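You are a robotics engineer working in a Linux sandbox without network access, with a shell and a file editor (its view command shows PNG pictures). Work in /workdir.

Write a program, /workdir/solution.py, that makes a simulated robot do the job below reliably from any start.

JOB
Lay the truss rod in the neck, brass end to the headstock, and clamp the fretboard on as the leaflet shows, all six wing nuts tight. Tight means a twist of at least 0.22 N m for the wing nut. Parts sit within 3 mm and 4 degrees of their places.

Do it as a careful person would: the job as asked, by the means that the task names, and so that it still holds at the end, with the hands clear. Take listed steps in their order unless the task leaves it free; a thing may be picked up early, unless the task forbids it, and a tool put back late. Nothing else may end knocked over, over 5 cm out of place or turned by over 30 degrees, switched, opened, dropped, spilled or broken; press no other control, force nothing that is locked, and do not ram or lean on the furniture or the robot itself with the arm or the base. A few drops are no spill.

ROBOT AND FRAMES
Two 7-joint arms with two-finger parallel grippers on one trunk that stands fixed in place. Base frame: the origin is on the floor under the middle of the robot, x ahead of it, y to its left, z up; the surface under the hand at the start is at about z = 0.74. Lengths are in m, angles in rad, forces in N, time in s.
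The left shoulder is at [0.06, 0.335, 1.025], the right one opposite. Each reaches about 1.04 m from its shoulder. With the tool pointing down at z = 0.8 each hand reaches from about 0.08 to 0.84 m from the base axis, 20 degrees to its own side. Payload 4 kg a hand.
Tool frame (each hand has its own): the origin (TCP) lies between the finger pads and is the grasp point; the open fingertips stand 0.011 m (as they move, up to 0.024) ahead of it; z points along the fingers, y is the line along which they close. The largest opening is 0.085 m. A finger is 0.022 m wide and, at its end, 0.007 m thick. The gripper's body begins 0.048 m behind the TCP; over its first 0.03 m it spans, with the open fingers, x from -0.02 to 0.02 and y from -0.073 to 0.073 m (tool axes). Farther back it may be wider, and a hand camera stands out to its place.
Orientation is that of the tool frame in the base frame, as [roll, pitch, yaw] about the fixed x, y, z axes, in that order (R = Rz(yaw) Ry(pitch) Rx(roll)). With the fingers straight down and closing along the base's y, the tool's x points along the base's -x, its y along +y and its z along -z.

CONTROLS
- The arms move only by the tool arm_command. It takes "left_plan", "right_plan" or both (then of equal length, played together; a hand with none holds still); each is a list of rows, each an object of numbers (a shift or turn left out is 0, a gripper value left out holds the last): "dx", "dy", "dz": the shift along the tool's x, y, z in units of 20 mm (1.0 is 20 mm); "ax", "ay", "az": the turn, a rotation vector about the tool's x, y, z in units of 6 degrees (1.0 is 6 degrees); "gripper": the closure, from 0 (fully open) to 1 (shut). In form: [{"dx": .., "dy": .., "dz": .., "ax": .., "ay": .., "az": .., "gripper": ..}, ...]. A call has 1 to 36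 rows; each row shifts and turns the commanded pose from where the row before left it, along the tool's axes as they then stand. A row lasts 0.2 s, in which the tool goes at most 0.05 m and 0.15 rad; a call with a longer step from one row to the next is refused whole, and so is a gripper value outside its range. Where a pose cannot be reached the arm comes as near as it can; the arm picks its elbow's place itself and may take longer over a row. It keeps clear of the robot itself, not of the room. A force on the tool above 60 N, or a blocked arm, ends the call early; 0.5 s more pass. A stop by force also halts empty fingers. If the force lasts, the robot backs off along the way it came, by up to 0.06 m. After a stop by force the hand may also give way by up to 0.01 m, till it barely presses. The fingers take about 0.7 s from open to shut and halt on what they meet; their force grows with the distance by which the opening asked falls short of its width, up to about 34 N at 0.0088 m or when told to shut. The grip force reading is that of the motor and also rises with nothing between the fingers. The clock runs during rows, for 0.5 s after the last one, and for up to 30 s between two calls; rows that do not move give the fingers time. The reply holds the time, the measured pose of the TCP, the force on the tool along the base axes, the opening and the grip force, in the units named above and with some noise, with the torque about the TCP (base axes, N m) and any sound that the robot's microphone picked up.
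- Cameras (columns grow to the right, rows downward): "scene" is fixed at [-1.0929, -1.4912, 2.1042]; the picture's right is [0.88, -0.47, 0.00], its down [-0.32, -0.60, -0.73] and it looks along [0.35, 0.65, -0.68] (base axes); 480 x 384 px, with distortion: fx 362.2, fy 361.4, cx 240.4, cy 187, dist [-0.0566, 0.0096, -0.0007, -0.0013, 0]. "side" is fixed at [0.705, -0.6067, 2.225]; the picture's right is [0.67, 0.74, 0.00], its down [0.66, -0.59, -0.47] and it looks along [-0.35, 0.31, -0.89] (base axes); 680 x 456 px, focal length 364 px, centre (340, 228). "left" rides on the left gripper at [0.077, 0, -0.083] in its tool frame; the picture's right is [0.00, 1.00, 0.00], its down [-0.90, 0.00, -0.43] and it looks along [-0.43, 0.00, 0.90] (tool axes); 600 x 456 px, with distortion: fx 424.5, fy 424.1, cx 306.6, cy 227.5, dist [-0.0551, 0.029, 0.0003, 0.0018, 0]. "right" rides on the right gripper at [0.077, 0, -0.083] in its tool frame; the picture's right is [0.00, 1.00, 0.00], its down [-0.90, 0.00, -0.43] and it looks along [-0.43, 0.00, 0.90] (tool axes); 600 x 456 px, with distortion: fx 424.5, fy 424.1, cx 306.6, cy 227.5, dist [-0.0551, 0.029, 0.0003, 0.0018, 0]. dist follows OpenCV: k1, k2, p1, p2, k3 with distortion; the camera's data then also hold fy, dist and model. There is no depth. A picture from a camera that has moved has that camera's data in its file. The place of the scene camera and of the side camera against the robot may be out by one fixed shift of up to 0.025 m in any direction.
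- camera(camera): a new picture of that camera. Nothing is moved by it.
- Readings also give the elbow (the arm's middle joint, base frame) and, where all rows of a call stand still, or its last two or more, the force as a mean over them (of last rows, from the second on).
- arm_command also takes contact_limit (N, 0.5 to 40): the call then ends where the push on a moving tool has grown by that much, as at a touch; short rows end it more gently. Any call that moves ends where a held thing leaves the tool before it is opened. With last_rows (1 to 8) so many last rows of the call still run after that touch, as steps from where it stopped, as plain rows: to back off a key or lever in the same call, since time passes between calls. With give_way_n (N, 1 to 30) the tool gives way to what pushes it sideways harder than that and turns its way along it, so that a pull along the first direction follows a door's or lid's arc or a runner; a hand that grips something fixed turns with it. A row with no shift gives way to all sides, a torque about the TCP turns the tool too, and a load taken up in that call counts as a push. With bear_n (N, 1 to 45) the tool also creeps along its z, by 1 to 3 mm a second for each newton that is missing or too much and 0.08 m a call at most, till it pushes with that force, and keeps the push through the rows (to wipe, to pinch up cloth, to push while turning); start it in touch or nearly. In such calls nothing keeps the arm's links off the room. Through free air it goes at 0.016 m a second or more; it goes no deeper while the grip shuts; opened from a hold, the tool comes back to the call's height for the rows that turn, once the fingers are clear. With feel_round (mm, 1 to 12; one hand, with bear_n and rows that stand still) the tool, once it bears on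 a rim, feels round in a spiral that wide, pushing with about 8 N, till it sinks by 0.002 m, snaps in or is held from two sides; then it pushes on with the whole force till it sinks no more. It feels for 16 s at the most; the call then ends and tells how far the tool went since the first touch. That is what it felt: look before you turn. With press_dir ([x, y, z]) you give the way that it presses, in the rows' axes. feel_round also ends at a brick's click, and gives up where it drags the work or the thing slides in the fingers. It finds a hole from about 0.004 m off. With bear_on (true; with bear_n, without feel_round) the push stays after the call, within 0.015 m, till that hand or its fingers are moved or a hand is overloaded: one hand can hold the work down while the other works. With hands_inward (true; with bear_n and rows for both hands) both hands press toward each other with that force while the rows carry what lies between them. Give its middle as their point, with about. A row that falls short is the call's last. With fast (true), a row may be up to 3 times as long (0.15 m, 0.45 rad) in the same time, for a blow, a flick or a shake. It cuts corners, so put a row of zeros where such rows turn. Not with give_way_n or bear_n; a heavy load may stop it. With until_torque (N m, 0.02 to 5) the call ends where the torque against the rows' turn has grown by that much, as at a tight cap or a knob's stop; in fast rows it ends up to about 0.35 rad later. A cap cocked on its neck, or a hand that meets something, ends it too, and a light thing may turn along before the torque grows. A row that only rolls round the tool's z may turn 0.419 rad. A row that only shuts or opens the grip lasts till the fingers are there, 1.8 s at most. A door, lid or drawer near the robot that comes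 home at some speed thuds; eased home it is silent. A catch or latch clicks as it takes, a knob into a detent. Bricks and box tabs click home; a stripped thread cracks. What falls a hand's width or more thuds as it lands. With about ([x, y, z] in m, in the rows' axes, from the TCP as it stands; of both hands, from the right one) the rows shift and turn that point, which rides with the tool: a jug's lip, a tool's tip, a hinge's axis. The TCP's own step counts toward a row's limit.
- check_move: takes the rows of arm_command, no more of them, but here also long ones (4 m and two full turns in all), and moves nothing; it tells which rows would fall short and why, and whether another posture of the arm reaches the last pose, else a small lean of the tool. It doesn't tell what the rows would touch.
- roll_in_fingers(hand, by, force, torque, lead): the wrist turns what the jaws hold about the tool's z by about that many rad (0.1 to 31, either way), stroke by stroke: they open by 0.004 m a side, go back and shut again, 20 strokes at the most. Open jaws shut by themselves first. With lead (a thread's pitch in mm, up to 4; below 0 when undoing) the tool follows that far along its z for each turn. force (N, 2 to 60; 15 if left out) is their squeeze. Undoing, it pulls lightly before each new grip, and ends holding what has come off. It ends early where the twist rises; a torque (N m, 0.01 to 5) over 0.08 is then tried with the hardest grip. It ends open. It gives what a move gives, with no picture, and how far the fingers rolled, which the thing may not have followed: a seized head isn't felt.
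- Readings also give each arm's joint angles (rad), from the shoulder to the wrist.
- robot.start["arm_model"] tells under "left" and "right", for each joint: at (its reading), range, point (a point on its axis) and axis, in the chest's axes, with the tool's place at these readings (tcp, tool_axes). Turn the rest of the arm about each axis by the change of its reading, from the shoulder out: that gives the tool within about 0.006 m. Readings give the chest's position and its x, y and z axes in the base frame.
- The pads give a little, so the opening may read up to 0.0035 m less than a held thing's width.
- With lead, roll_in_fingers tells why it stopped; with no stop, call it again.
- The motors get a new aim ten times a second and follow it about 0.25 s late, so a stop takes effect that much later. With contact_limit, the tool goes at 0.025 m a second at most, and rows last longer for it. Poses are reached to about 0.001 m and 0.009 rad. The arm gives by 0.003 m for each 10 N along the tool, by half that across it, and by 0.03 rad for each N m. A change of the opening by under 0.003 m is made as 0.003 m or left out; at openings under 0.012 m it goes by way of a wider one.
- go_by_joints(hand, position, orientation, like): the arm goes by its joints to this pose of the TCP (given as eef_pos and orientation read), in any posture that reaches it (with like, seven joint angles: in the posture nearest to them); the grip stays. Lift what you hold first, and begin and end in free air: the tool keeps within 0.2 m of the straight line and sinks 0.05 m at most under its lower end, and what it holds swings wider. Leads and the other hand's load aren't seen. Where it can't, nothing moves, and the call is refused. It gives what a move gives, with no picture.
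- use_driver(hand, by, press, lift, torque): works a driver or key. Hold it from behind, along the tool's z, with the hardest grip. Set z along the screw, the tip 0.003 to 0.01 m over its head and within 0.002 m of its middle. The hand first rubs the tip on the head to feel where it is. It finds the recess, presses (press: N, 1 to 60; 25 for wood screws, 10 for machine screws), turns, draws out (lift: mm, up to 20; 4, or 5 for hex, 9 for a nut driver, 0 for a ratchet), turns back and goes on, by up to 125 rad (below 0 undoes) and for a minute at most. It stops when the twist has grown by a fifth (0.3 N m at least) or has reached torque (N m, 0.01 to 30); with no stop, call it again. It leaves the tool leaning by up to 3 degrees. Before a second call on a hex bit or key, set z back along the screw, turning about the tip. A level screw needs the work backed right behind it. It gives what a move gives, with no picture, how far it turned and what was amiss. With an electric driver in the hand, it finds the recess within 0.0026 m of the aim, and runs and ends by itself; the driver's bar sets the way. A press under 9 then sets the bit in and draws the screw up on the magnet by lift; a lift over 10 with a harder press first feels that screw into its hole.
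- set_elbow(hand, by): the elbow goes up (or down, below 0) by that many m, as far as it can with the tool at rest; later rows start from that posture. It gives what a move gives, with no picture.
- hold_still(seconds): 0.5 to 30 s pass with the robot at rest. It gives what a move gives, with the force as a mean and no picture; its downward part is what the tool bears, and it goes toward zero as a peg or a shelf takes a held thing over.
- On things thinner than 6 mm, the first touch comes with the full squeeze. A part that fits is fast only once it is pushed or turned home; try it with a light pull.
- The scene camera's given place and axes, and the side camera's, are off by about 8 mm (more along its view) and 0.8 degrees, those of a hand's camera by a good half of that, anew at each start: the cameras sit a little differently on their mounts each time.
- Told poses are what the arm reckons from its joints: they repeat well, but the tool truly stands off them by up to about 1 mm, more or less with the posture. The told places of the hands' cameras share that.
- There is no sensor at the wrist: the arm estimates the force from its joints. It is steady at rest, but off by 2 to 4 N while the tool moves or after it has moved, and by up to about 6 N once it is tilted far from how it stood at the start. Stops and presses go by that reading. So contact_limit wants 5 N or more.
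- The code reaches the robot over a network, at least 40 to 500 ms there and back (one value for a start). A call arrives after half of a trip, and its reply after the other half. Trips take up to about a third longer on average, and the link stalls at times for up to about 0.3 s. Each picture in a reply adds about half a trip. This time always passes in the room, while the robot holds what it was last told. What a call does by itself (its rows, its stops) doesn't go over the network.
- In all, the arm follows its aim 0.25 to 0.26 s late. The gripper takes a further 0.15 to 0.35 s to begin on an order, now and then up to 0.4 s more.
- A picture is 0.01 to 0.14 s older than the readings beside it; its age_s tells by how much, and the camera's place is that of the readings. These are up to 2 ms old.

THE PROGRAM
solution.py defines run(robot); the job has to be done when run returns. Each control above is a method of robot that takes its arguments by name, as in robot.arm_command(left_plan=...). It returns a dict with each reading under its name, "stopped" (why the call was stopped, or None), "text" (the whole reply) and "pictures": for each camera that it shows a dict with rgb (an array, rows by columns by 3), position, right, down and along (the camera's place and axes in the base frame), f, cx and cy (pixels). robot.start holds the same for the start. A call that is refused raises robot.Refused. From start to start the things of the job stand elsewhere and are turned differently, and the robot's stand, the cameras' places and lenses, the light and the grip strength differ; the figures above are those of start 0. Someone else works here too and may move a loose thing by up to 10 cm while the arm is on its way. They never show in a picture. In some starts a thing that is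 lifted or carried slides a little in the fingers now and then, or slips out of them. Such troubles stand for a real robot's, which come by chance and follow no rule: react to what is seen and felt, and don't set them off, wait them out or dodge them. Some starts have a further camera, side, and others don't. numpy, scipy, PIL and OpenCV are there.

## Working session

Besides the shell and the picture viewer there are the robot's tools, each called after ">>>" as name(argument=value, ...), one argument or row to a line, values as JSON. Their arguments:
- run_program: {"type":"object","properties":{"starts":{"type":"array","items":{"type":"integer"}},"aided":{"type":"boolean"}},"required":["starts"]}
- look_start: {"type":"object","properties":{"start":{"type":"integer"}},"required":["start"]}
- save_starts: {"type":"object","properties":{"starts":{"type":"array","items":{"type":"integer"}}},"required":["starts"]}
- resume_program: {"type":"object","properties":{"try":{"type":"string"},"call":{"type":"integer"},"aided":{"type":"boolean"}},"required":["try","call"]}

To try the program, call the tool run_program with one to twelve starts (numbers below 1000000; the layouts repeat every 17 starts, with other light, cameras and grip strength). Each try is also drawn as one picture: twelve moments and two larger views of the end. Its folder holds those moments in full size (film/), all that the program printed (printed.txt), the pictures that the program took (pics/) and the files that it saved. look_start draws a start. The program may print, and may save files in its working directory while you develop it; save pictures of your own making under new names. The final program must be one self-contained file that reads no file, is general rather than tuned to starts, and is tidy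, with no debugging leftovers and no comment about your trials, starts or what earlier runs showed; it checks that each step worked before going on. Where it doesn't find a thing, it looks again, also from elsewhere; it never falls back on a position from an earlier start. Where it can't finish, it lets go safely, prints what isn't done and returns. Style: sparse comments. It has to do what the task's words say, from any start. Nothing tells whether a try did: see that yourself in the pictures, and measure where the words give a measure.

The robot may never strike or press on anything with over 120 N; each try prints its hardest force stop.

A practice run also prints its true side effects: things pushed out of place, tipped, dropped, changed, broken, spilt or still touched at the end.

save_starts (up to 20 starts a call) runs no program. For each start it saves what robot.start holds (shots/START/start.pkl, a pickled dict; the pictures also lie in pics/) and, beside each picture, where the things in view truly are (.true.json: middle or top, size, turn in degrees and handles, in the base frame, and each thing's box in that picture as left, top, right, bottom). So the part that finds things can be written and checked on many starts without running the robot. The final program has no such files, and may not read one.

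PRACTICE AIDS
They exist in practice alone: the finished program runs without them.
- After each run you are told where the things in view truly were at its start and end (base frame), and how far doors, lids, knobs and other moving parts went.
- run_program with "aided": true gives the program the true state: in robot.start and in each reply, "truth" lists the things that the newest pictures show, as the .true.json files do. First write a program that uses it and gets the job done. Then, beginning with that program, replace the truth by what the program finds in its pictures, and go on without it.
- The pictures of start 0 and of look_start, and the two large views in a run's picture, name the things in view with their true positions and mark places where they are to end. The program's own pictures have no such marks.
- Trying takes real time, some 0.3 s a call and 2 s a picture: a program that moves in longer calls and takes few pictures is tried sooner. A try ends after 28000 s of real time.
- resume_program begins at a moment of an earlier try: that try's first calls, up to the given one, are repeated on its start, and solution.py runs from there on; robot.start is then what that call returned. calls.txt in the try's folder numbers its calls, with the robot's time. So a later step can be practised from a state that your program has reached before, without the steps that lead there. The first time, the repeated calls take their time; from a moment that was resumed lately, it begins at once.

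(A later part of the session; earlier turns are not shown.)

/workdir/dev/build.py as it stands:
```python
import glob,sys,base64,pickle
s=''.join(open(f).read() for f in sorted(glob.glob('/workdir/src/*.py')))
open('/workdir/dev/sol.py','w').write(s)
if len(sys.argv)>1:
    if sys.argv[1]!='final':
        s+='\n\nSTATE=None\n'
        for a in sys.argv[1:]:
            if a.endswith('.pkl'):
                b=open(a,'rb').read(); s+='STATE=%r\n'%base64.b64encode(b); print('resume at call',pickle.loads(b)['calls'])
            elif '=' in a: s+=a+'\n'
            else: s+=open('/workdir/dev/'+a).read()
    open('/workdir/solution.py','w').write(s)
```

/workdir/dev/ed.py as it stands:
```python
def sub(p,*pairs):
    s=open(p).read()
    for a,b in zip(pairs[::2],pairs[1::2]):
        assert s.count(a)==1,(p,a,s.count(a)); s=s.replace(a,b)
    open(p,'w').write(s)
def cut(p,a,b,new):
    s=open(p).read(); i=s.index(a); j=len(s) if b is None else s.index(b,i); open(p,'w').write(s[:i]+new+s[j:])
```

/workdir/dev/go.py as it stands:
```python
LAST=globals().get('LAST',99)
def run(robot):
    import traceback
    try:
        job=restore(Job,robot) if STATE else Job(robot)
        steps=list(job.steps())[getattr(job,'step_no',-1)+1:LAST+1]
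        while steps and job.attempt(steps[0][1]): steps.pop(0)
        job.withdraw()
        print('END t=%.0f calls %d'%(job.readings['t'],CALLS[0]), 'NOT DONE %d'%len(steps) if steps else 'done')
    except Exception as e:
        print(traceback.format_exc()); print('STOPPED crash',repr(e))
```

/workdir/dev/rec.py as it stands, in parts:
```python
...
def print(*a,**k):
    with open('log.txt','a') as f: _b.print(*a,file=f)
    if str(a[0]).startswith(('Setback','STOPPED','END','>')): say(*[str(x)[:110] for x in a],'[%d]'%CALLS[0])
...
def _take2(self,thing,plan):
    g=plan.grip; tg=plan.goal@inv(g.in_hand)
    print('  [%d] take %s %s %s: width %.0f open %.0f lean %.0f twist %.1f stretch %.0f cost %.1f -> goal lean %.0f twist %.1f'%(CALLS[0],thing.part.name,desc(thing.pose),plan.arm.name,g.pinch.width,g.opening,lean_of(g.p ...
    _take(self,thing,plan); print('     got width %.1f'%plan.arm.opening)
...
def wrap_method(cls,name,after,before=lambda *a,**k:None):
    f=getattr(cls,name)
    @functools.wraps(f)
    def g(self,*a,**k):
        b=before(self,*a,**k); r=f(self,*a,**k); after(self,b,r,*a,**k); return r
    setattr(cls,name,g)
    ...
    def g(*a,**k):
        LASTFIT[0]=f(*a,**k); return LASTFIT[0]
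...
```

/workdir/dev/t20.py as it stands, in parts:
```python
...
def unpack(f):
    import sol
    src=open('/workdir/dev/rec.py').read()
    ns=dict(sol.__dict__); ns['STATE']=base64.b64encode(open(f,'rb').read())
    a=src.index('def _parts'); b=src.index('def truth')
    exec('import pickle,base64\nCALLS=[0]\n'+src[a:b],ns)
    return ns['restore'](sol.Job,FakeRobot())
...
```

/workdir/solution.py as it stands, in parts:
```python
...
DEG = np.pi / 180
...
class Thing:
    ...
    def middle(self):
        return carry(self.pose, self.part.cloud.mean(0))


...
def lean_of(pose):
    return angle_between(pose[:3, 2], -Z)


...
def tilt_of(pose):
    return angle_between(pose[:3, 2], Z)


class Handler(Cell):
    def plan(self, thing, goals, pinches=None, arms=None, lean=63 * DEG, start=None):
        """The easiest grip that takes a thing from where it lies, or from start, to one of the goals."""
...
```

```bash
cd /workdir && python3 - <<'E'
import sys; sys.path.insert(0,'dev')
from ed import *
sub('dev/rec.py',"""g.pinch.width,g.opening,lean_of(g.pose)/DEG""","""g.pinch.width,'' if any(g.pinch is q for q in thing.part.pinches) else ' ROUGH',g.opening,lean_of(g.pose)/DEG""",
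"%s: width %.0f open %.0f","%s: width %.0f%s open %.0f",
"""-> goal lean %.0f twist %.1f'""","""-> goal tilt %.0f lean %.0f twist %.1f'""",
"plan.cost,lean_of(tg)/DEG","plan.cost,tilt_of(plan.goal)/DEG,lean_of(tg)/DEG")
open('dev/rec.py','a').write("""wrap_method(Handler,'push_clear',lambda s,b,r,t:print('> push %s %s from %s to %s'%(t.part.name,r,b.round(),t.middle.round())),lambda s,t:t.middle)\n""")
E
python3 dev/build.py rec.py go.py; python3 -c "import ast;ast.parse(open('solution.py').read())"
```

```text
(no output)
```

>>> run_program(
  starts=[18,20,25,26,28,30,31,32,33,34],
)

```text
start 18: the program ran to its end; ended at 2268 s after 941 calls; force stops 0; side effects: none; picture: runs/043_start18/film.png
truly, at the start (base frame, m): blue truss rod middle [0.75, 0.329, 0.745], turned -89.0 degrees; slotted rosewood fretboard middle [0.679, 0.37, 0.76], turned -89.0 degrees; long maple caul middle [0.682, -0.139, 0.752], turned -91.0 degrees; brass locating pin middle [0.58, -0.224, 0.766], turned -86.0 degrees; brass locating pin middle [0.584, -0.28, 0.766], turned -86.0 degrees; red clamp bar middle [0.757, 0.01, 0.746], turned 0.0 degrees; red clamp bar middle [0.773, -0.173, 0.746], turned 179.0 degrees; red clamp bar middle [0.781, -0.378, 0.746], turned 164.0 degrees; wing nut middle [0.587, -0.412, 0.748], turned -131.0 degrees; wing nut middle [0.387, -0.269, 0.748], turned 166.0 degrees; wing nut middle [0.38, -0.386, 0.748], turned -76.0 degrees; wing nut middle [0.516, -0.24, 0.757], turned 133.0 degrees; wing nut middle [0.747, -0.063, 0.75], turned 80.0 degrees; wing nut middle [0.919, -0.142, 0.748], turned -78.0 degrees; wing nut board middle [0.534, -0.256, 0.75], turned -86.0 degrees; neck clamping jig middle [0.557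, 0.19, 0.79], turned -90.0 degrees
truly, at the end (base frame, m): blue truss rod middle [0.556, 0.115, 0.783], turned -90.0 degrees; slotted rosewood fretboard middle [0.556, 0.105, 0.791], turned -90.0 degrees; long maple caul middle [0.556, 0.106, 0.806], turned -90.0 degrees; brass locating pin middle [0.568, 0.3, 0.792], turned -63.0 degrees; red clamp bar middle [0.557, -0.044, 0.824], turned -90.0 degrees; red clamp bar middle [0.557, 0.106, 0.824], turned 90.0 degrees; red clamp bar middle [0.558, 0.256, 0.824], turned 90.0 degrees; wing nut middle [0.604, 0.255, 0.84], turned -122.0 degrees; wing nut middle [0.51, 0.255, 0.84], turned 100.0 degrees; wing nut middle [0.604, 0.105, 0.84], turned 44.0 degrees; short tone bar middle [0.432, -0.608, 0.747], turned 2.0 degrees; long tone bar middle [0.442, -0.652, 0.747], turned -1.0 degrees; red-marked cross brace middle [0.497, -0.698, 0.747], turned 0.0 degrees; black speed knob middle [0.429, 0.811, 0.747], turned -90.0 degrees; knurled thumb bolt middle [0.617, 0.775, 0.762], turned -90.0 degrees; black speed knob middle [0.367, 0.823, 0.747], turned -90.0 degrees
END t=2268 calls 941 done [941]

start 20: the program ran to its end; ended at 2283 s after 1104 calls; force stops 0; side effects: none; picture: runs/043_start20/film.png
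truly, at the start (base frame, m): blue truss rod middle [0.753, 0.327, 0.745], turned -90.0 degrees; slotted rosewood fretboard middle [0.679, 0.334, 0.76], turned -88.0 degrees; long maple caul middle [0.667, -0.153, 0.752], turned -91.0 degrees; brass locating pin middle [0.563, -0.274, 0.766], turned -82.0 degrees; brass locating pin middle [0.571, -0.329, 0.766], turned -82.0 degrees; red clamp bar middle [0.756, 0.029, 0.746], turned 0.0 degrees; red clamp bar middle [0.727, -0.183, 0.746], turned -4.0 degrees; red clamp bar middle [0.818, -0.298, 0.746], turned 138.0 degrees; wing nut middle [0.389, -0.119, 0.748], turned -82.0 degrees; wing nut middle [0.501, -0.237, 0.757], turned -87.0 degrees; wing nut middle [0.38, -0.385, 0.748], turned 40.0 degrees; wing nut middle [0.837, -0.185, 0.748], turned -112.0 degrees; wing nut middle [0.514, -0.364, 0.757], turned 114.0 degrees; wing nut middle [0.787, -0.19, 0.748], turned 105.0 degrees; wing nut board middle [0.52, -0.308, 0.75], turned -82.0 degrees; short brace middle [0.567, -0.564, 0.745], turned 0.0 degrees
truly, at the end (base frame, m): blue truss rod middle [0.557, 0.114, 0.783], turned -90.0 degrees; slotted rosewood fretboard middle [0.557, 0.105, 0.791], turned -90.0 degrees; long maple caul middle [0.557, 0.105, 0.806], turned -90.0 degrees; brass locating pin middle [0.569, 0.3, 0.792], turned -60.0 degrees; red clamp bar middle [0.558, -0.045, 0.824], turned 90.0 degrees; red clamp bar middle [0.557, 0.105, 0.824], turned -89.0 degrees; red clamp bar middle [0.557, 0.255, 0.824], turned 89.0 degrees; wing nut middle [0.604, 0.255, 0.84], turned -143.0 degrees; wing nut middle [0.604, 0.105, 0.84], turned 43.0 degrees; wing nut middle [0.51, 0.255, 0.84], turned 75.0 degrees; wing nut middle [0.51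, 0.105, 0.84], turned 67.0 degrees; short tone bar middle [0.432, -0.608, 0.747], turned 2.0 degrees; long tone bar middle [0.442, -0.652, 0.747], turned -1.0 degrees; short brace middle [0.567, -0.564, 0.745], turned 0.0 degrees; red-marked cross brace middle [0.497, -0.698, 0.747], turned 0.0 degrees; short brace middle [0.587, -0.608, 0.745], turned 3.0 degrees
Setback: the wing nut slipped out of the fingers. [492]
Setback: the wing nut slipped out of the fingers. [647]
END t=2283 calls 1104 done [1104]

start 25: the program ran to its end; ended at 586 s after 324 calls; force stops 0; side effects: none; picture: runs/043_start25/film.png
truly, at the start (base frame, m): blue truss rod middle [0.749, 0.447, 0.745], turned -92.0 degrees; slotted rosewood fretboard middle [0.678, 0.454, 0.76], turned -89.0 degrees; long maple caul middle [0.676, -0.084, 0.752], turned -87.0 degrees; brass locating pin middle [0.591, -0.127, 0.766], turned -88.0 degrees; brass locating pin middle [0.594, -0.183, 0.766], turned -88.0 degrees; red clamp bar middle [0.752, 0.148, 0.746], turned 8.0 degrees; red clamp bar middle [0.878, -0.162, 0.746], turned 103.0 degrees; red clamp bar middle [0.9, -0.239, 0.746], turned 103.0 degrees; wing nut middle [0.809, -0.071, 0.748], turned 148.0 degrees; wing nut middle [0.47, -0.25, 0.748], turned 13.0 degrees; wing nut middle [0.6, -0.3, 0.748], turned -133.0 degrees; wing nut middle [0.75, -0.222, 0.748], turned 65.0 degrees; wing nut board middle [0.545, -0.157, 0.75], turned -88.0 degrees; neck clamping jig middle [0.557, 0.29, 0.79], turned -90.0 degrees; fretboard rest middle [0.678, 0.454, 0.748], turned -89.0 degrees
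truly, at the end (base frame, m): blue truss rod middle [0.557, 0.192, 0.788], turned 90.0 degrees; slotted rosewood fretboard middle [0.678, 0.454, 0.76], turned -89.0 degrees; long maple caul middle [0.676, -0.084, 0.752], turned -87.0 degrees; red clamp bar middle [0.752, 0.148, 0.746], turned 8.0 degrees; red clamp bar middle [0.878, -0.162, 0.746], turned 103.0 degrees; red clamp bar middle [0.9, -0.239, 0.746], turned 103.0 degrees; wing nut middle [0.358, 0.126, 0.748], turned -31.0 degrees; wing nut middle [0.47, -0.25, 0.748], turned 13.0 degrees; long tone bar middle [0.442, -0.552, 0.747], turned -1.0 degrees; short tone bar middle [0.432, -0.508, 0.747], turned 2.0 degrees; red-marked cross brace middle [0.497, -0.598, 0.747], turned 0.0 degrees; short brace middle [0.567, -0.464, 0.745], turned 0.0 degrees; short brace middle [0.607, -0.552, 0.745], turned -2.0 degrees; fretboard rest middle [0.678, 0.454, 0.748], turned -89.0 degrees; neck clamping jig middle [0.557, 0.29, 0.79], turned -90.0 degrees; amber switch tip middle [0.542, 0.885, 0.758], turned -90.0 degrees
Setback: the truss rod does not lie in its place. [97]
> push truss rod False from [557. 199. 775.] to [557. 199. 775.] [141]
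Setback: the truss rod can't be taken where it lies. [141]
> push truss rod False from [556. 192. 787.] to [556. 192. 787.] [162]
Setback: the truss rod can't be taken where it lies. [162]
> push truss rod False from [557. 199. 775.] to [557. 199. 775.] [203]
Setback: the truss rod can't be taken where it lies. [203]
> push truss rod False from [556. 205. 774.] to [556. 205. 774.] [227]
Setback: the truss rod can't be taken where it lies. [227]
> push truss rod False from [557. 214. 774.] to [557. 214. 774.] [267]
Setback: the truss rod can't be taken where it lies. [267]
> push truss rod False from [556. 191. 786.] to [556. 191. 786.] [288]
Setback: the truss rod can't be taken where it lies. [288]
> push truss rod False from [557. 214. 788.] to [557. 214. 788.] [322]
Setback: the truss rod can't be taken where it lies. [322]
END t=586 calls 324 NOT DONE 30 [324]

start 26: the program ran to its end; ended at 1006 s after 620 calls; force stops 0; side effects: none; picture: runs/043_start26/film.png
truly, at the start (base frame, m): blue truss rod middle [0.752, 0.134, 0.745], turned -88.0 degrees; slotted rosewood fretboard middle [0.683, 0.141, 0.76], turned -92.0 degrees; long maple caul middle [0.685, -0.334, 0.752], turned -90.0 degrees; brass locating pin middle [0.6, -0.442, 0.766], turned -90.0 degrees; brass locating pin middle [0.6, -0.498, 0.766], turned -90.0 degrees; red clamp bar middle [0.751, -0.197, 0.746], turned 1.0 degrees; red clamp bar middle [0.769, -0.392, 0.746], turned 9.0 degrees; red clamp bar middle [0.918, -0.472, 0.746], turned 164.0 degrees; wing nut middle [0.722, -0.615, 0.748], turned 27.0 degrees; wing nut middle [0.487, -0.375, 0.75], turned -177.0 degrees; wing nut middle [0.571, -0.481, 0.757], turned -62.0 degrees; wing nut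 middle [0.557, -0.596, 0.748], turned 17.0 degrees; wing nut middle [0.851, -0.572, 0.748], turned 87.0 degrees; wing nut middle [0.445, -0.602, 0.748], turned 69.0 degrees; wing nut board middle [0.552, -0.47, 0.75], turned -90.0 degrees; neck clamping jig middle [0.557, -0.01, 0.79], turned -90.0 degrees
truly, at the end (base frame, m): blue truss rod middle [0.558, -0.086, 0.783], turned -90.0 degrees; slotted rosewood fretboard middle [0.558, -0.095, 0.791], turned -90.0 degrees; long maple caul middle [0.559, -0.095, 0.806], turned -90.0 degrees; red clamp bar middle [0.559, -0.245, 0.824], turned -90.0 degrees; red clamp bar middle [0.558, -0.096, 0.824], turned 90.0 degrees; red clamp bar middle [0.559, 0.054, 0.824], turned 90.0 degrees; wing nut middle [0.722, -0.615, 0.748], turned 27.0 degrees; wing nut middle [0.487, -0.375, 0.75], turned -177.0 degrees; wing nut middle [0.557, -0.596, 0.748], turned 17.0 degrees; wing nut middle [0.851, -0.572, 0.748], turned 87.0 degrees; wing nut middle [0.445, -0.602, 0.748], turned 69.0 degrees; black speed knob middle [0.429, 0.611, 0.747], turned -90.0 degrees; amber switch tip middle [0.542, 0.585, 0.758], turned -90.0 degrees; black speed knob middle [0.367, 0.623, 0.747], turned -90.0 degrees; knurled switch nut middle [0.542, 0.63, 0.76], turned -90.0 degrees; black speed knob middle [0.429, 0.673, 0.747], turned -90.0 degrees
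Setback: the wing nut is not where it was. [290]
Setback: the jaws closed to 5 mm on the wing nut. [333]
Setback: the right hand was stopped on its way: the arm fell short. [414]
Setback: the jaws closed to 0 mm on a wing nut. [448]
Setback: the jaws closed to 0 mm on a wing nut. [470]
Setback: the jaws closed to 0 mm on a wing nut. [504]
Setback: the jaws closed to 0 mm on a wing nut. [526]
Setback: the jaws closed to 0 mm on a wing nut. [560]
Setback: the jaws closed to 0 mm on a wing nut. [582]
Setback: the jaws closed to 0 mm on a wing nut. [616]
END t=1006 calls 620 NOT DONE 21 [620]

start 28: the program ran to its end; ended at 2240 s after 1015 calls; force stops 0; side effects: none; picture: runs/043_start28/film.png
truly, at the start (base frame, m): blue truss rod middle [0.758, 0.321, 0.745], turned -92.0 degrees; slotted rosewood fretboard middle [0.691, 0.347, 0.76], turned -87.0 degrees; long maple caul middle [0.68, -0.139, 0.752], turned -90.0 degrees; brass locating pin middle [0.579, -0.247, 0.766], turned -85.0 degrees; brass locating pin middle [0.584, -0.303, 0.766], turned -85.0 degrees; red clamp bar middle [0.751, 0.024, 0.746], turned -8.0 degrees; red clamp bar middle [0.747, -0.162, 0.746], turned -9.0 degrees; red clamp bar middle [0.745, -0.344, 0.746], turned -1.0 degrees; wing nut middle [0.906, -0.16, 0.748], turned -153.0 degrees; wing nut middle [0.486, -0.253, 0.757], turned -19.0 degrees; wing nut middle [0.377, -0.428, 0.748], turned 42.0 degrees; wing nut middle [0.656, -0.434, 0.748], turned 124.0 degrees; wing nut middle [0.908, -0.348, 0.748], turned -79.0 degrees; wing nut middle [0.592, -0.202, 0.757], turned 160.0 degrees; wing nut board middle [0.534, -0.28, 0.75], turned -85.0 degrees; neck clamping jig middle [0.557, 0.19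, 0.79], turned -90.0 degrees
truly, at the end (base frame, m): blue truss rod middle [0.557, 0.114, 0.783], turned -90.0 degrees; slotted rosewood fretboard middle [0.557, 0.106, 0.791], turned -90.0 degrees; long maple caul middle [0.557, 0.106, 0.806], turned -90.0 degrees; brass locating pin middle [0.569, 0.3, 0.792], turned -40.0 degrees; red clamp bar middle [0.558, -0.045, 0.824], turned -90.0 degrees; red clamp bar middle [0.558, 0.106, 0.824], turned -90.0 degrees; red clamp bar middle [0.557, 0.255, 0.824], turned -90.0 degrees; wing nut middle [0.51, 0.105, 0.84], turned 65.0 degrees; wing nut middle [0.604, -0.045, 0.84], turned 82.0 degrees; wing nut middle [0.51, 0.255, 0.84], turned -95.0 degrees; wing nut middle [0.604, 0.105, 0.84], turned 29.0 degrees; wing nut middle [0.604, 0.255, 0.84], turned 35.0 degrees; wing nut middle [0.51, -0.045, 0.84], turned 129.0 degrees; short tone bar middle [0.432, -0.608, 0.747], turned 2.0 degrees; long tone bar middle [0.442, -0.652, 0.747], turned -1.0 degrees; short brace middle [0.567, -0.564, 0.745], turned 0.0 degrees
END t=2239 calls 1015 done [1015]

start 30: the program ran to its end; ended at 2217 s after 932 calls; force stops 0; side effects: none; picture: runs/043_start30/film.png
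truly, at the start (base frame, m): blue truss rod middle [0.774, 0.214, 0.745], turned -91.0 degrees; slotted rosewood fretboard middle [0.687, 0.203, 0.76], turned -89.0 degrees; long maple caul middle [0.69, -0.348, 0.752], turned -92.0 degrees; brass locating pin middle [0.6, -0.392, 0.766], turned -90.0 degrees; brass locating pin middle [0.6, -0.448, 0.766], turned -90.0 degrees; red clamp bar middle [0.758, -0.105, 0.746], turned 6.0 degrees; red clamp bar middle [0.842, -0.373, 0.746], turned 112.0 degrees; red clamp bar middle [0.866, -0.452, 0.746], turned 98.0 degrees; wing nut middle [0.386, -0.14, 0.748], turned -92.0 degrees; wing nut middle [0.323, -0.333, 0.748], turned 141.0 degrees; wing nut middle [0.527, -0.597, 0.748], turned 76.0 degrees; wing nut middle [0.426, -0.353, 0.748], turned -110.0 degrees; wing nut middle [0.615, -0.538, 0.748], turned 95.0 degrees; wing nut middle [0.352, -0.441, 0.748], turned 60.0 degrees; neck clamping jig middle [0.557, 0.04, 0.79], turned -90.0 degrees; wing nut board middle [0.552, -0.42, 0.75], turned -90.0 degrees
truly, at the end (base frame, m): blue truss rod middle [0.556, -0.036, 0.783], turned -90.0 degrees; slotted rosewood fretboard middle [0.557, -0.045, 0.791], turned -90.0 degrees; long maple caul middle [0.556, -0.044, 0.806], turned -90.0 degrees; brass locating pin middle [0.569, 0.15, 0.792], turned -32.0 degrees; red clamp bar middle [0.557, -0.195, 0.824], turned -90.0 degrees; red clamp bar middle [0.557, -0.045, 0.824], turned 89.0 degrees; red clamp bar middle [0.557, 0.104, 0.824], turned 90.0 degrees; wing nut middle [0.509, -0.045, 0.84], turned 128.0 degrees; wing nut middle [0.604, 0.105, 0.84], turned 17.0 degrees; wing nut middle [0.51, 0.105, 0.84], turned 94.0 degrees; black speed knob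 middle [0.429, 0.661, 0.747], turned -90.0 degrees; black speed knob middle [0.367, 0.673, 0.747], turned -90.0 degrees; hardware board middle [0.562, 0.685, 0.75], turned -90.0 degrees; wing nut board middle [0.552, -0.42, 0.75], turned -90.0 degrees; short tone bar middle [0.432, -0.758, 0.747], turned 2.0 degrees; long tone bar middle [0.442, -0.802, 0.747], turned -1.0 degrees
Setback: the wing nut is not where it was. [390]
END t=2217 calls 932 done [932]

start 31: the program ran to its end; ended at 1961 s after 965 calls; force stops 0; side effects: none; picture: runs/043_start31/film.png
truly, at the start (base frame, m): blue truss rod middle [0.759, 0.336, 0.745], turned -88.0 degrees; slotted rosewood fretboard middle [0.684, 0.377, 0.76], turned -94.0 degrees; long maple caul middle [0.689, -0.146, 0.752], turned -93.0 degrees; brass locating pin middle [0.584, -0.244, 0.766], turned -85.0 degrees; brass locating pin middle [0.589, -0.3, 0.766], turned -85.0 degrees; red clamp bar middle [0.757, 0.01, 0.746], turned 0.0 degrees; red clamp bar middle [0.757, -0.145, 0.746], turned 0.0 degrees; red clamp bar middle [0.836, -0.226, 0.746], turned -34.0 degrees; wing nut middle [0.489, -0.405, 0.748], turned 160.0 degrees; wing nut middle [0.587, -0.18, 0.75], turned 15.0 degrees; wing nut middle [0.57, -0.372, 0.748], turned 35.0 degrees; wing nut middle [0.757, -0.352, 0.748], turned -93.0 degrees; wing nut middle [0.351, -0.322, 0.748], turned 16.0 degrees; wing nut middle [0.431, -0.15, 0.748], turned 13.0 degrees; neck clamping jig middle [0.557, 0.19, 0.79], turned -90.0 degrees; wing nut board middle [0.539, -0.276, 0.75], turned -85.0 degrees
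truly, at the end (base frame, m): blue truss rod middle [0.557, 0.114, 0.783], turned -90.0 degrees; slotted rosewood fretboard middle [0.557, 0.105, 0.791], turned -90.0 degrees; long maple caul middle [0.557, 0.105, 0.806], turned -90.0 degrees; brass locating pin middle [0.569, 0.3, 0.792], turned -44.0 degrees; red clamp bar middle [0.558, -0.045, 0.824], turned 90.0 degrees; red clamp bar middle [0.557, 0.105, 0.824], turned -91.0 degrees; red clamp bar middle [0.557, 0.254, 0.824], turned -90.0 degrees; wing nut middle [0.604, 0.255, 0.84], turned 49.0 degrees; wing nut middle [0.604, -0.045, 0.84], turned 91.0 degrees; wing nut middle [0.604, 0.105, 0.84], turned 26.0 degrees; wing nut middle [0.51, 0.255, 0.84], turned 84.0 degrees; wing nut middle [0.51, 0.105, 0.84], turned 60.0 degrees; wing nut middle [0.51, -0.045, 0.84], turned 136.0 degrees; short tone bar middle [0.432, -0.608, 0.747], turned 2.0 degrees; long tone bar middle [0.442, -0.652, 0.747], turned -1.0 degrees; short brace middle [0.567, -0.564, 0.745], turned 0.0 degrees
Setback: the wing nut has moved. [491]
Setback: the wing nut slipped out of the fingers. [581]
END t=1961 calls 965 done [965]

start 32: the program ran to its end; ended at 2076 s after 986 calls; force stops 0; side effects: none; picture: runs/043_start32/film.png
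truly, at the start (base frame, m): blue truss rod middle [0.762, 0.235, 0.745], turned -90.0 degrees; slotted rosewood fretboard middle [0.699, 0.291, 0.76], turned -86.0 degrees; long maple caul middle [0.682, -0.285, 0.752], turned -93.0 degrees; brass locating pin middle [0.6, -0.342, 0.766], turned -90.0 degrees; brass locating pin middle [0.6, -0.398, 0.766], turned -90.0 degrees; red clamp bar middle [0.75, -0.128, 0.746], turned 1.0 degrees; red clamp bar middle [0.799, -0.325, 0.746], turned -65.0 degrees; red clamp bar middle [0.916, -0.379, 0.746], turned -176.0 degrees; wing nut middle [0.438, -0.323, 0.748], turned -172.0 degrees; wing nut middle [0.781, -0.241, 0.748], turned 167.0 degrees; wing nut middle [0.397, -0.433, 0.748], turned -169.0 degrees; wing nut middle [0.584, -0.296, 0.757], turned -87.0 degrees; wing nut middle [0.531, -0.292, 0.757], turned -97.0 degrees; wing nut board middle [0.552, -0.37, 0.75], turned -90.0 degrees; neck clamping jig middle [0.557, 0.09, 0.79], turned -90.0 degrees; fretboard rest middle [0.699, 0.291, 0.748], turned -86.0 degrees
truly, at the end (base frame, m): blue truss rod middle [0.556, 0.014, 0.783], turned -90.0 degrees; slotted rosewood fretboard middle [0.556, 0.005, 0.791], turned -90.0 degrees; long maple caul middle [0.556, 0.006, 0.806], turned -90.0 degrees; brass locating pin middle [0.568, 0.2, 0.792], turned -45.0 degrees; red clamp bar middle [0.556, -0.145, 0.824], turned -91.0 degrees; red clamp bar middle [0.557, 0.006, 0.824], turned -90.0 degrees; red clamp bar middle [0.556, 0.156, 0.824], turned -89.0 degrees; wing nut middle [0.509, 0.155, 0.84], turned 76.0 degrees; wing nut middle [0.603, 0.005, 0.84], turned 19.0 degrees; wing nut middle [0.603, 0.155, 0.84], turned 26.0 degrees; wing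 nut middle [0.603, -0.145, 0.84], turned 77.0 degrees; wing nut middle [0.509, -0.145, 0.84], turned 125.0 degrees; short tone bar middle [0.432, -0.708, 0.747], turned 2.0 degrees; short brace middle [0.567, -0.664, 0.745], turned 0.0 degrees; long tone bar middle [0.442, -0.752, 0.747], turned -1.0 degrees; short brace middle [0.587, -0.708, 0.745], turned 3.0 degrees
Setback: the clamp bar is not where it was. [249]
Setback: the wing nut is not where it was. [694]
END t=2076 calls 986 done [986]

start 33: the program ran to its end; ended at 2288 s after 1025 calls; force stops 0; side effects: none; picture: runs/043_start33/film.png
truly, at the start (base frame, m): blue truss rod middle [0.751, 0.329, 0.745], turned -90.0 degrees; slotted rosewood fretboard middle [0.679, 0.295, 0.76], turned -92.0 degrees; long maple caul middle [0.678, -0.252, 0.752], turned -89.0 degrees; brass locating pin middle [0.6, -0.292, 0.766], turned -90.0 degrees; brass locating pin middle [0.6, -0.348, 0.766], turned -90.0 degrees; red clamp bar middle [0.751, -0.054, 0.746], turned -1.0 degrees; red clamp bar middle [0.743, -0.224, 0.746], turned 4.0 degrees; red clamp bar middle [0.878, -0.203, 0.746], turned -86.0 degrees; wing nut middle [0.569, -0.458, 0.748], turned -24.0 degrees; wing nut middle [0.403, -0.128, 0.748], turned 46.0 degrees; wing nut middle [0.804, -0.193, 0.748], turned -107.0 degrees; wing nut middle [0.788, -0.334, 0.748], turned 95.0 degrees; wing nut middle [0.304, -0.241, 0.748], turned -29.0 degrees; wing nut middle [0.846, -0.325, 0.748], turned -168.0 degrees; neck clamping jig middle [0.557, 0.14, 0.79], turned -90.0 degrees; fretboard rest middle [0.679, 0.295, 0.748], turned -92.0 degrees
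truly, at the end (base frame, m): blue truss rod middle [0.557, 0.064, 0.783], turned -90.0 degrees; slotted rosewood fretboard middle [0.557, 0.054, 0.791], turned -90.0 degrees; long maple caul middle [0.558, 0.055, 0.806], turned -90.0 degrees; brass locating pin middle [0.569, 0.25, 0.792], turned -49.0 degrees; red clamp bar middle [0.558, -0.095, 0.824], turned -90.0 degrees; red clamp bar middle [0.557, 0.055, 0.824], turned -90.0 degrees; red clamp bar middle [0.557, 0.205, 0.824], turned -91.0 degrees; wing nut middle [0.604, 0.205, 0.84], turned 32.0 degrees; wing nut middle [0.51, 0.205, 0.84], turned 80.0 degrees; short tone bar middle [0.432, -0.658, 0.747], turned 2.0 degrees; long tone bar middle [0.442, -0.702, 0.747], turned -1.0 degrees; short brace middle [0.567, -0.614, 0.745], turned 0.0 degrees; red-marked cross brace middle [0.497, -0.748, 0.747], turned 0.0 degrees; black speed knob middle [0.429, 0.761, 0.747], turned -90.0 degrees; black speed knob middle [0.367, 0.773, 0.747], turned -90.0 degrees; short brace middle [0.607, -0.702, 0.745], turned -2.0 degrees
Setback: the right hand has no free way. [205]
Setback: the wing nut has moved. [303]
>  SOUND ['heard: thud'] [434]
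Setback: the wing nut slipped out of the fingers. [434]
END t=2288 calls 1025 done [1025]

start 34: the program ran to its end; ended at 2165 s after 1108 calls; force stops 0; side effects: none; picture: runs/043_start34/film.png
truly, at the start (base frame, m): blue truss rod middle [0.773, 0.376, 0.745], turned -89.0 degrees; slotted rosewood fretboard middle [0.697, 0.354, 0.76], turned -86.0 degrees; long maple caul middle [0.689, -0.137, 0.752], turned -92.0 degrees; brass locating pin middle [0.604, -0.231, 0.766], turned -88.0 degrees; brass locating pin middle [0.606, -0.287, 0.766], turned -88.0 degrees; red clamp bar middle [0.758, 0.031, 0.746], turned -8.0 degrees; red clamp bar middle [0.759, -0.156, 0.746], turned 0.0 degrees; red clamp bar middle [0.879, -0.212, 0.746], turned 5.0 degrees; wing nut middle [0.433, -0.005, 0.748], turned -54.0 degrees; wing nut middle [0.694, -0.403, 0.748], turned 45.0 degrees; wing nut middle [0.761, -0.27, 0.748], turned 4.0 degrees; wing nut middle [0.545, -0.194, 0.757], turned -39.0 degrees; wing nut middle [0.774, -0.331, 0.748], turned 120.0 degrees; wing nut board middle [0.557, -0.261, 0.75], turned -88.0 degrees; neck clamping jig middle [0.557, 0.19, 0.79], turned -90.0 degrees; short brace middle [0.567, -0.564, 0.745], turned 0.0 degrees
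truly, at the end (base frame, m): blue truss rod middle [0.557, 0.114, 0.783], turned -90.0 degrees; slotted rosewood fretboard middle [0.556, 0.105, 0.791], turned -90.0 degrees; long maple caul middle [0.557, 0.105, 0.806], turned -90.0 degrees; brass locating pin middle [0.569, 0.3, 0.792], turned -44.0 degrees; red clamp bar middle [0.557, -0.045, 0.824], turned -90.0 degrees; red clamp bar middle [0.558, 0.105, 0.824], turned -90.0 degrees; red clamp bar middle [0.557, 0.254, 0.824], turned -90.0 degrees; wing nut middle [0.604, 0.105, 0.841], turned -162.0 degrees; wing nut middle [0.51, 0.105, 0.841], turned 39.0 degrees; wing nut middle [0.56, -0.158, 0.75], turned 18.0 degrees; wing nut middle [0.51, 0.255, 0.841], turned -143.0 degrees; short tone bar middle [0.432, -0.608, 0.747], turned 2.0 degrees; long tone bar middle [0.442, -0.652, 0.747], turned -1.0 degrees; short brace middle [0.567, -0.564, 0.745], turned 0.0 degrees; red-marked cross brace middle [0.497, -0.698, 0.747], turned 0.0 degrees; short brace middle [0.587, -0.608, 0.745], turned 3.0 degrees
Setback: the jaws closed to 0 mm on the wing nut. [395]
> push wing nut False from [ 560. -158.  748.] to [ 560. -158.  748.] [431]
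Setback: the wing nut can't be taken where it lies. [431]
Setback: the wing nut slipped out of the fingers. [463]
Setback: the jaws closed to 0 mm on the wing nut. [528]
> push wing nut False from [ 560. -158.  748.] to [ 560. -158.  748.] [776]
Setback: the wing nut can't be taken where it lies. [776]
> push wing nut False from [ 560. -158.  749.] to [ 560. -158.  749.] [900]
Setback: the wing nut can't be taken where it lies. [900]
> push wing nut False from [ 560. -158.  749.] to [ 560. -158.  749.] [924]
Setback: the wing nut can't be taken where it lies. [924]
> push wing nut False from [ 560. -159.  749.] to [ 560. -159.  749.] [960]
Setback: the wing nut can't be taken where it lies. [960]
> push wing nut False from [ 560. -158.  749.] to [ 560. -158.  749.] [984]
Setback: the wing nut can't be taken where it lies. [984]
> push wing nut False from [ 560. -158.  749.] to [ 560. -158.  749.] [1020]
Setback: the wing nut can't be taken where it lies. [1020]
> push wing nut False from [ 560. -159.  749.] to [ 560. -159.  749.] [1044]
Setback: the wing nut can't be taken where it lies. [1044]
> push wing nut False from [ 560. -158.  749.] to [ 560. -158.  749.] [1080]
Setback: the wing nut can't be taken where it lies. [1080]
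> push wing nut False from [ 560. -159.  749.] to [ 560. -159.  749.] [1104]
Setback: the wing nut can't be taken where it lies. [1104]
END t=2165 calls 1108 NOT DONE 12 [1108]
```

```bash
cd /workdir && sed -n 1,32p runs/043_start25/log.txt | cut -c1-230; echo ------; awk '/## step 8/,0' runs/043_start26/log.txt | head -50 | cut -c1-250
```

```text
## step -1 set_up call 0 t=0
   [54] stock boar(548,-156,746) rod(749,425,745) fret(678,449,760) caul(676,-84,752) bar(752,148,746) bar(878,-161,746) bar(900,-238,746) pin(594,-183,766) pin(591,-127,766) nut(600,-301,751) nut(470,-249,751) nut(749,-221,751) n
## step 0 lay_rod call 55 t=94
   [61] locate truss rod True share 0.54 at [749. 425. 745.] moved 0.6
  [61] take truss rod [748.66 425.14 749.01] yaw -91.6 tilt 0.0 left: width 6 open 18 lean 0 twist -1.4 stretch 696 cost 1.0 -> goal tilt 0 lean 0 twist 1.3
     got width 6.1
   [77] in hand, 3 views: share 0.55 slid 1.5 [-0.9  0.3 -0.9  0.1 -0.1  0. ]
   [97] seated truss rod False share 0.61 off 9.0 [-0.3 -1.   4.8 -1.1  0.  -0.1]
Setback: the truss rod does not lie in its place.
   [100] seated truss rod False share 0.31 off 6.1 [-0.6 -0.7  2.9 -0.8  0.  -0.1]
   [126] stock boar(548,-156,746) rod(558,195,766) fret(678,448,760) caul(675,-84,751) bar(899,-239,746) bar(877,-162,746) bar(752,148,746) pin(593,-182,765) pin(591,-126,765) nut(808,-72,751) nut(749,-221,751) nut(359,126,751) nu
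   [134] locate truss rod True share 0.46 at [557. 199. 775.] moved 10.7
   [141] locate wing nut False share 0.00 at [533. 374. 751.] moved 0.0
> push truss rod False from [557. 199. 775.] to [557. 199. 775.]
Setback: the truss rod can't be taken where it lies.
   [157] stock boar(548,-156,746) rod(556,192,787) fret(678,449,760) caul(676,-84,752) bar(752,148,746) bar(877,-162,746) bar(900,-238,746) pin(593,-182,765) pin(591,-127,765) nut(600,-301,751) nut(470,-249,751) nut(749,-222,751) 
> push truss rod False from [556. 192. 787.] to [556. 192. 787.]
Setback: the truss rod can't be taken where it lies.
   [188] stock boar(548,-156,746) rod(558,195,766) fret(678,448,760) caul(675,-84,751) bar(899,-238,746) bar(877,-162,747) bar(752,148,746) pin(593,-182,765) pin(591,-126,765) nut(808,-72,751) nut(749,-220,751) nut(359,126,751) nu
   [196] locate truss rod True share 0.62 at [557. 199. 775.] moved 10.4
   [203] locate wing nut False share 0.00 at [533. 373. 751.] moved 0.0
> push truss rod False from [557. 199. 775.] to [557. 199. 775.]
Setback: the truss rod can't be taken where it lies.
   [219] stock boar(548,-156,746) rod(555,209,766) fret(679,449,760) caul(676,-84,752) bar(752,148,746) bar(878,-162,746) bar(900,-238,746) pin(593,-182,765) pin(591,-127,765) nut(600,-301,751) nut(470,-249,751) nut(749,-221,751) 
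   [227] locate truss rod True share 0.65 at [556. 205. 774.] moved 9.7
> push truss rod False from [556. 205. 774.] to [556. 205. 774.]
Setback: the truss rod can't be taken where it lies.
   [253] stock boar(548,-156,746) rod(558,209,766) fret(678,449,760) caul(675,-84,751) bar(899,-239,745) bar(877,-162,746) bar(752,148,746) pin(593,-182,765) pin(591,-126,765) nut(808,-72,751) nut(749,-221,751) nut(360,126,751) nu
   [261] locate truss rod True share 0.52 at [557. 214. 774.] moved 10.1
   [267] locate wing nut False share 0.00 at [533. 372. 751.] moved 0.0
> push truss rod False from [557. 214. 774.] to [557. 214. 774.]
Setback: the truss rod can't be taken where it lies.
------
## step 8 start_nut call 282 t=467
   [290] locate wing nut False share 0.00 at [ 489. -381.  751.] moved 0.0
Setback: the wing nut is not where it was.
   [320] stock boar(557,-471,746) nut(573,-481,751) nut(446,-602,751) nut(852,-571,751) nut(488,-379,751) nut(724,-615,751) nut(554,-596,751)
  [326] take wing nut [ 580.41 -476.74  757.49] yaw -61.8 tilt 90.0 right: width 37 ROUGH open 49 lean 0 twist 0.4 stretch 533 cost 1.6 -> goal tilt 90 lean 0 twist -0.1
   [331] stopped: stopped in row 2 (right hand): the held thing left the tool; the commanded pose is now the measured one
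Setback: the jaws closed to 5 mm on the wing nut.
   [351] stock boar(557,-472,746) nut(548,-495,751) nut(488,-381,751) nut(559,-596,751) nut(853,-571,751) nut(724,-616,751) nut(446,-601,751)
   [357] locate wing nut True share 0.87 at [ 549. -486.  761.] moved 13.6
  [357] take wing nut [ 548.92 -486.4   769.98] yaw 6.3 tilt 179.4 right: width 17 ROUGH open 29 lean 0 twist 0.2 stretch 520 cost 0.8 -> goal tilt 179 lean 0 twist 0.2
     got width 16.4
  [377] take wing nut [397.79  -0.19 760.76] yaw 77.2 tilt 179.4 right: width 17 open 29 lean 0 twist 0.6 stretch 479 cost 0.5 -> goal tilt 179 lean 1 twist 0.0
     got width 16.8
  [397] take wing nut [397.45  -0.01 749.81] yaw 46.4 tilt 0.0 right: width 17 open 29 lean 0 twist 0.0 stretch 479 cost 0.5 -> goal tilt 0 lean 0 twist -0.2
     got width 16.8
   [406] in hand, 1 views: share 0.87 slid 1.2 [ 0.3 -0.1 -0.7 -0.   1.5  0. ]
   [409] felt round: moved [ 2.3 -0.9 -2.8]
## step 9 run_down call 412 t=718
   [414] right rows 30 {} -> [ 520.6  -244.97  887.56] lean 2 miss [ 9.91  0.35 -0.19 -0.13 -1.71 -0.45] joints [ 0.11  0.53 -0.11  1.7   0.08  0.89  0.52] F [-0.5 -0.2  1.5]
Setback: the right hand was stopped on its way: the arm fell short.
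   [444] stock boar(557,-471,746) nut(446,-602,751) nut(852,-571,751) nut(488,-380,751) nut(724,-615,751) nut(554,-596,751)
Setback: the jaws closed to 0 mm on a wing nut.
   [466] stock boar(557,-472,746) nut(489,-381,751) nut(560,-596,751) nut(724,-615,751) nut(853,-571,751) nut(446,-601,751) nut(515,-271,751)
Setback: the jaws closed to 0 mm on a wing nut.
   [500] stock boar(557,-471,746) nut(446,-603,751) nut(852,-571,751) nut(488,-380,751) nut(724,-615,751) nut(554,-596,751) nut(519,-257,751)
Setback: the jaws closed to 0 mm on a wing nut.
   [522] stock boar(557,-472,746) nut(488,-380,751) nut(559,-596,751) nut(724,-615,751) nut(853,-571,751) nut(446,-601,751) nut(515,-270,751)
Setback: the jaws closed to 0 mm on a wing nut.
   [556] stock boar(557,-471,746) nut(446,-602,751) nut(852,-571,751) nut(488,-379,751) nut(724,-615,751) nut(554,-596,751) nut(519,-256,751)
Setback: the jaws closed to 0 mm on a wing nut.
   [578] stock boar(557,-472,746) nut(489,-381,751) nut(724,-616,751) nut(853,-571,751) nut(447,-601,751) nut(514,-270,751) nut(560,-596,751)
Setback: the jaws closed to 0 mm on a wing nut.
   [612] stock boar(557,-471,746) nut(446,-602,751) nut(852,-571,751) nut(488,-380,751) nut(724,-615,751) nut(554,-596,751) nut(518,-257,751)
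Setback: the jaws closed to 0 mm on a wing nut.
END t=1006 calls 620 NOT DONE 21
```

```bash
cd /workdir && awk '/## step 8/,0' runs/043_start34/log.txt | head -48 | cut -c1-250; cat dev/vs.py
```

```text
## step 8 start_nut call 315 t=536
  [323] take wing nut [441.34   1.15 748.33] yaw -53.3 tilt 90.0 left: width 39 open 51 lean 54 twist -1.9 stretch 530 cost 2.4 -> goal tilt 0 lean 36 twist 0.6
     got width 38.7
  [345] take wing nut [397.72  -0.22 740.14] yaw -0.5 tilt 0.0 right: width 17 open 29 lean 0 twist -0.8 stretch 478 cost 0.6 -> goal tilt 0 lean 0 twist -0.0
     got width 16.7
   [354] in hand, 1 views: share 0.90 slid 0.8 [-0.5 -0.1 -0.   0.   0.7 -0. ]
## step 9 run_down call 359 t=620
## step 10 start_nut call 382 t=699
  [388] take wing nut [ 552.45 -186.08  757.17] yaw -38.8 tilt 90.0 right: width 38 open 50 lean 54 twist 1.1 stretch 333 cost 2.8 -> goal tilt 0 lean 36 twist 0.7
Setback: the jaws closed to 0 mm on the wing nut.
   [425] stock boar(543,-252,745) nut(694,-403,751) nut(774,-332,751) nut(762,-270,751) nut(322,-106,751) nut(563,-159,751)
> push wing nut False from [ 560. -158.  748.] to [ 560. -158.  748.]
Setback: the wing nut can't be taken where it lies.
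   [449] stock boar(543,-252,746) nut(563,-157,751) nut(761,-269,751) nut(773,-331,751) nut(694,-402,751) nut(323,-108,751)
  [455] take wing nut [ 759.89 -259.48  748.58] yaw 3.0 tilt 90.0 right: width 39 open 51 lean 30 twist -1.4 stretch 716 cost 2.8 -> goal tilt 0 lean 60 twist 1.0
     got width 38.7
   [463] stopped: stopped in row 9 (right hand): the held thing left the tool; the commanded pose is now the measured one
Setback: the wing nut slipped out of the fingers.
   [493] stock boar(543,-252,745) nut(694,-403,751) nut(770,-329,751) nut(765,-299,751) nut(322,-107,751) nut(560,-159,751)
  [499] take wing nut [ 331.02 -106.12  748.41] yaw 93.0 tilt 90.0 right: width 39 open 51 lean 0 twist -0.7 stretch 346 cost 0.8 -> goal tilt 90 lean 0 twist 0.7
     got width 38.7
  [519] take wing nut [400.56  85.12 748.28] yaw -0.4 tilt 90.0 right: width 38 open 50 lean 54 twist 1.2 stretch 376 cost 2.6 -> goal tilt 0 lean 36 twist 0.8
   [526] stopped: stopped in row 2 (right hand): the held thing left the tool; the commanded pose is now the measured one
Setback: the jaws closed to 0 mm on the wing nut.
   [546] stock boar(543,-252,746) nut(561,-158,751) nut(769,-325,751) nut(694,-402,751) nut(403,110,751)
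  [554] take wing nut [402.65 108.92 740.03] yaw -92.3 tilt 0.0 right: width 17 open 29 lean 0 twist 0.6 stretch 563 cost 0.6 -> goal tilt 0 lean 0 twist 0.0
     got width 16.7
   [565] in hand, 1 views: share 0.77 slid 1.1 [ 0.1 -0.1  0.3  0.   1.9 -0. ]
## step 11 run_down call 570 t=1008
## step 12 start_nut call 593 t=1098
   [602] locate wing nut True share 0.63 at [ 760. -314.  750.] moved 13.8
  [602] take wing nut [ 751.94 -314.97  748.  ] yaw 89.5 tilt 78.0 right: width 18 open 30 lean 20 twist 1.5 stretch 704 cost 1.9 -> goal tilt 90 lean 8 twist -1.0
     got width 18.0
  [622] take wing nut [396.66  84.2  748.21] yaw -4.1 tilt 90.0 right: width 38 open 50 lean 54 twist 1.1 stretch 356 cost 2.7 -> goal tilt 0 lean 36 twist 0.7
     got width 38.1
  [642] take wing nut [398.54  -7.63 740.05] yaw -80.3 tilt 0.0 left: width 17 open 29 lean 0 twist 0.6 stretch 484 cost 0.5 -> goal tilt 0 lean 0 twist 0.1
     got width 16.7
   [653] in hand, 1 views: share 0.88 slid 1.5 [-0.4 -0.1  0.1 -0.   2.3 -0. ]
## step 13 run_down call 658 t=1234
## step 14 start_nut call 681 t=1314
  [689] take wing nut [ 686.8  -395.21  748.39] yaw 43.6 tilt 90.0 right: width 39 open 51 lean 0 twist 2.4 stretch 643 cost 1.0 -> goal tilt 90 lean 0 twist 0.7
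     got width 38.7
  [709] take wing nut [402.04  85.68 748.33] yaw -0.1 tilt 90.0 right: width 38 open 50 lean 54 twist 1.2 stretch 379 cost 2.6 -> goal tilt 0 lean 36 twist 0.8
     got width 38.7
  [731] take wing nut [397.61   0.01 740.13] yaw 5.7 tilt 0.0 left: width 17 open 29 lean 0 twist -0.9 stretch 478 cost 0.6 -> goal tilt 0 lean 0 twist 0.1
     got width 16.7
   [740] in hand, 1 views: share 0.80 slid 1.0 [-0.3 -0.3  0.  -0.   1.4 -0. ]
## step 15 run_down call 745 t=1446
# usage: vs.py run out.png cols scale call[:x,y,z,half]...   (point in the jig frame)
import os; os.chdir('/workdir')
from off import *
run,out,cols,scale=sys.argv[1],sys.argv[2],int(sys.argv[3]),float(sys.argv[4])
run=glob.glob(f'runs/{run}*')[0] if not os.path.isdir(run) else run
items=sys.argv[5:] or [os.path.basename(f)[1:5] for f in sorted(glob.glob(run+'/v*.pkl'))]
ims=[]
P={p.name:p for p in sol.__dict__.values() if isinstance(p,Part)}
for it in items:
    mark=it.endswith('+'); it=it.rstrip('+')
    n,*crop=it.split(':'); c,vs,d=load(f'{run}/v{int(n):04d}.pkl')
    cr=None
    if crop:
        a=[float(x) for x in crop[0].split(',')]; cr=(carry(d['jig'],a[:3]),a[3])
    things=[(P[k].edges,p) for k,p,f in d['things']] if mark else []
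    im=draw(vs[0],things,scale,cr).copy(); cv2.putText(im,n,(4,16),0,.55,(0,255,255),2); ims.append(im)
sheet(ims,out,cols); print(items)
```

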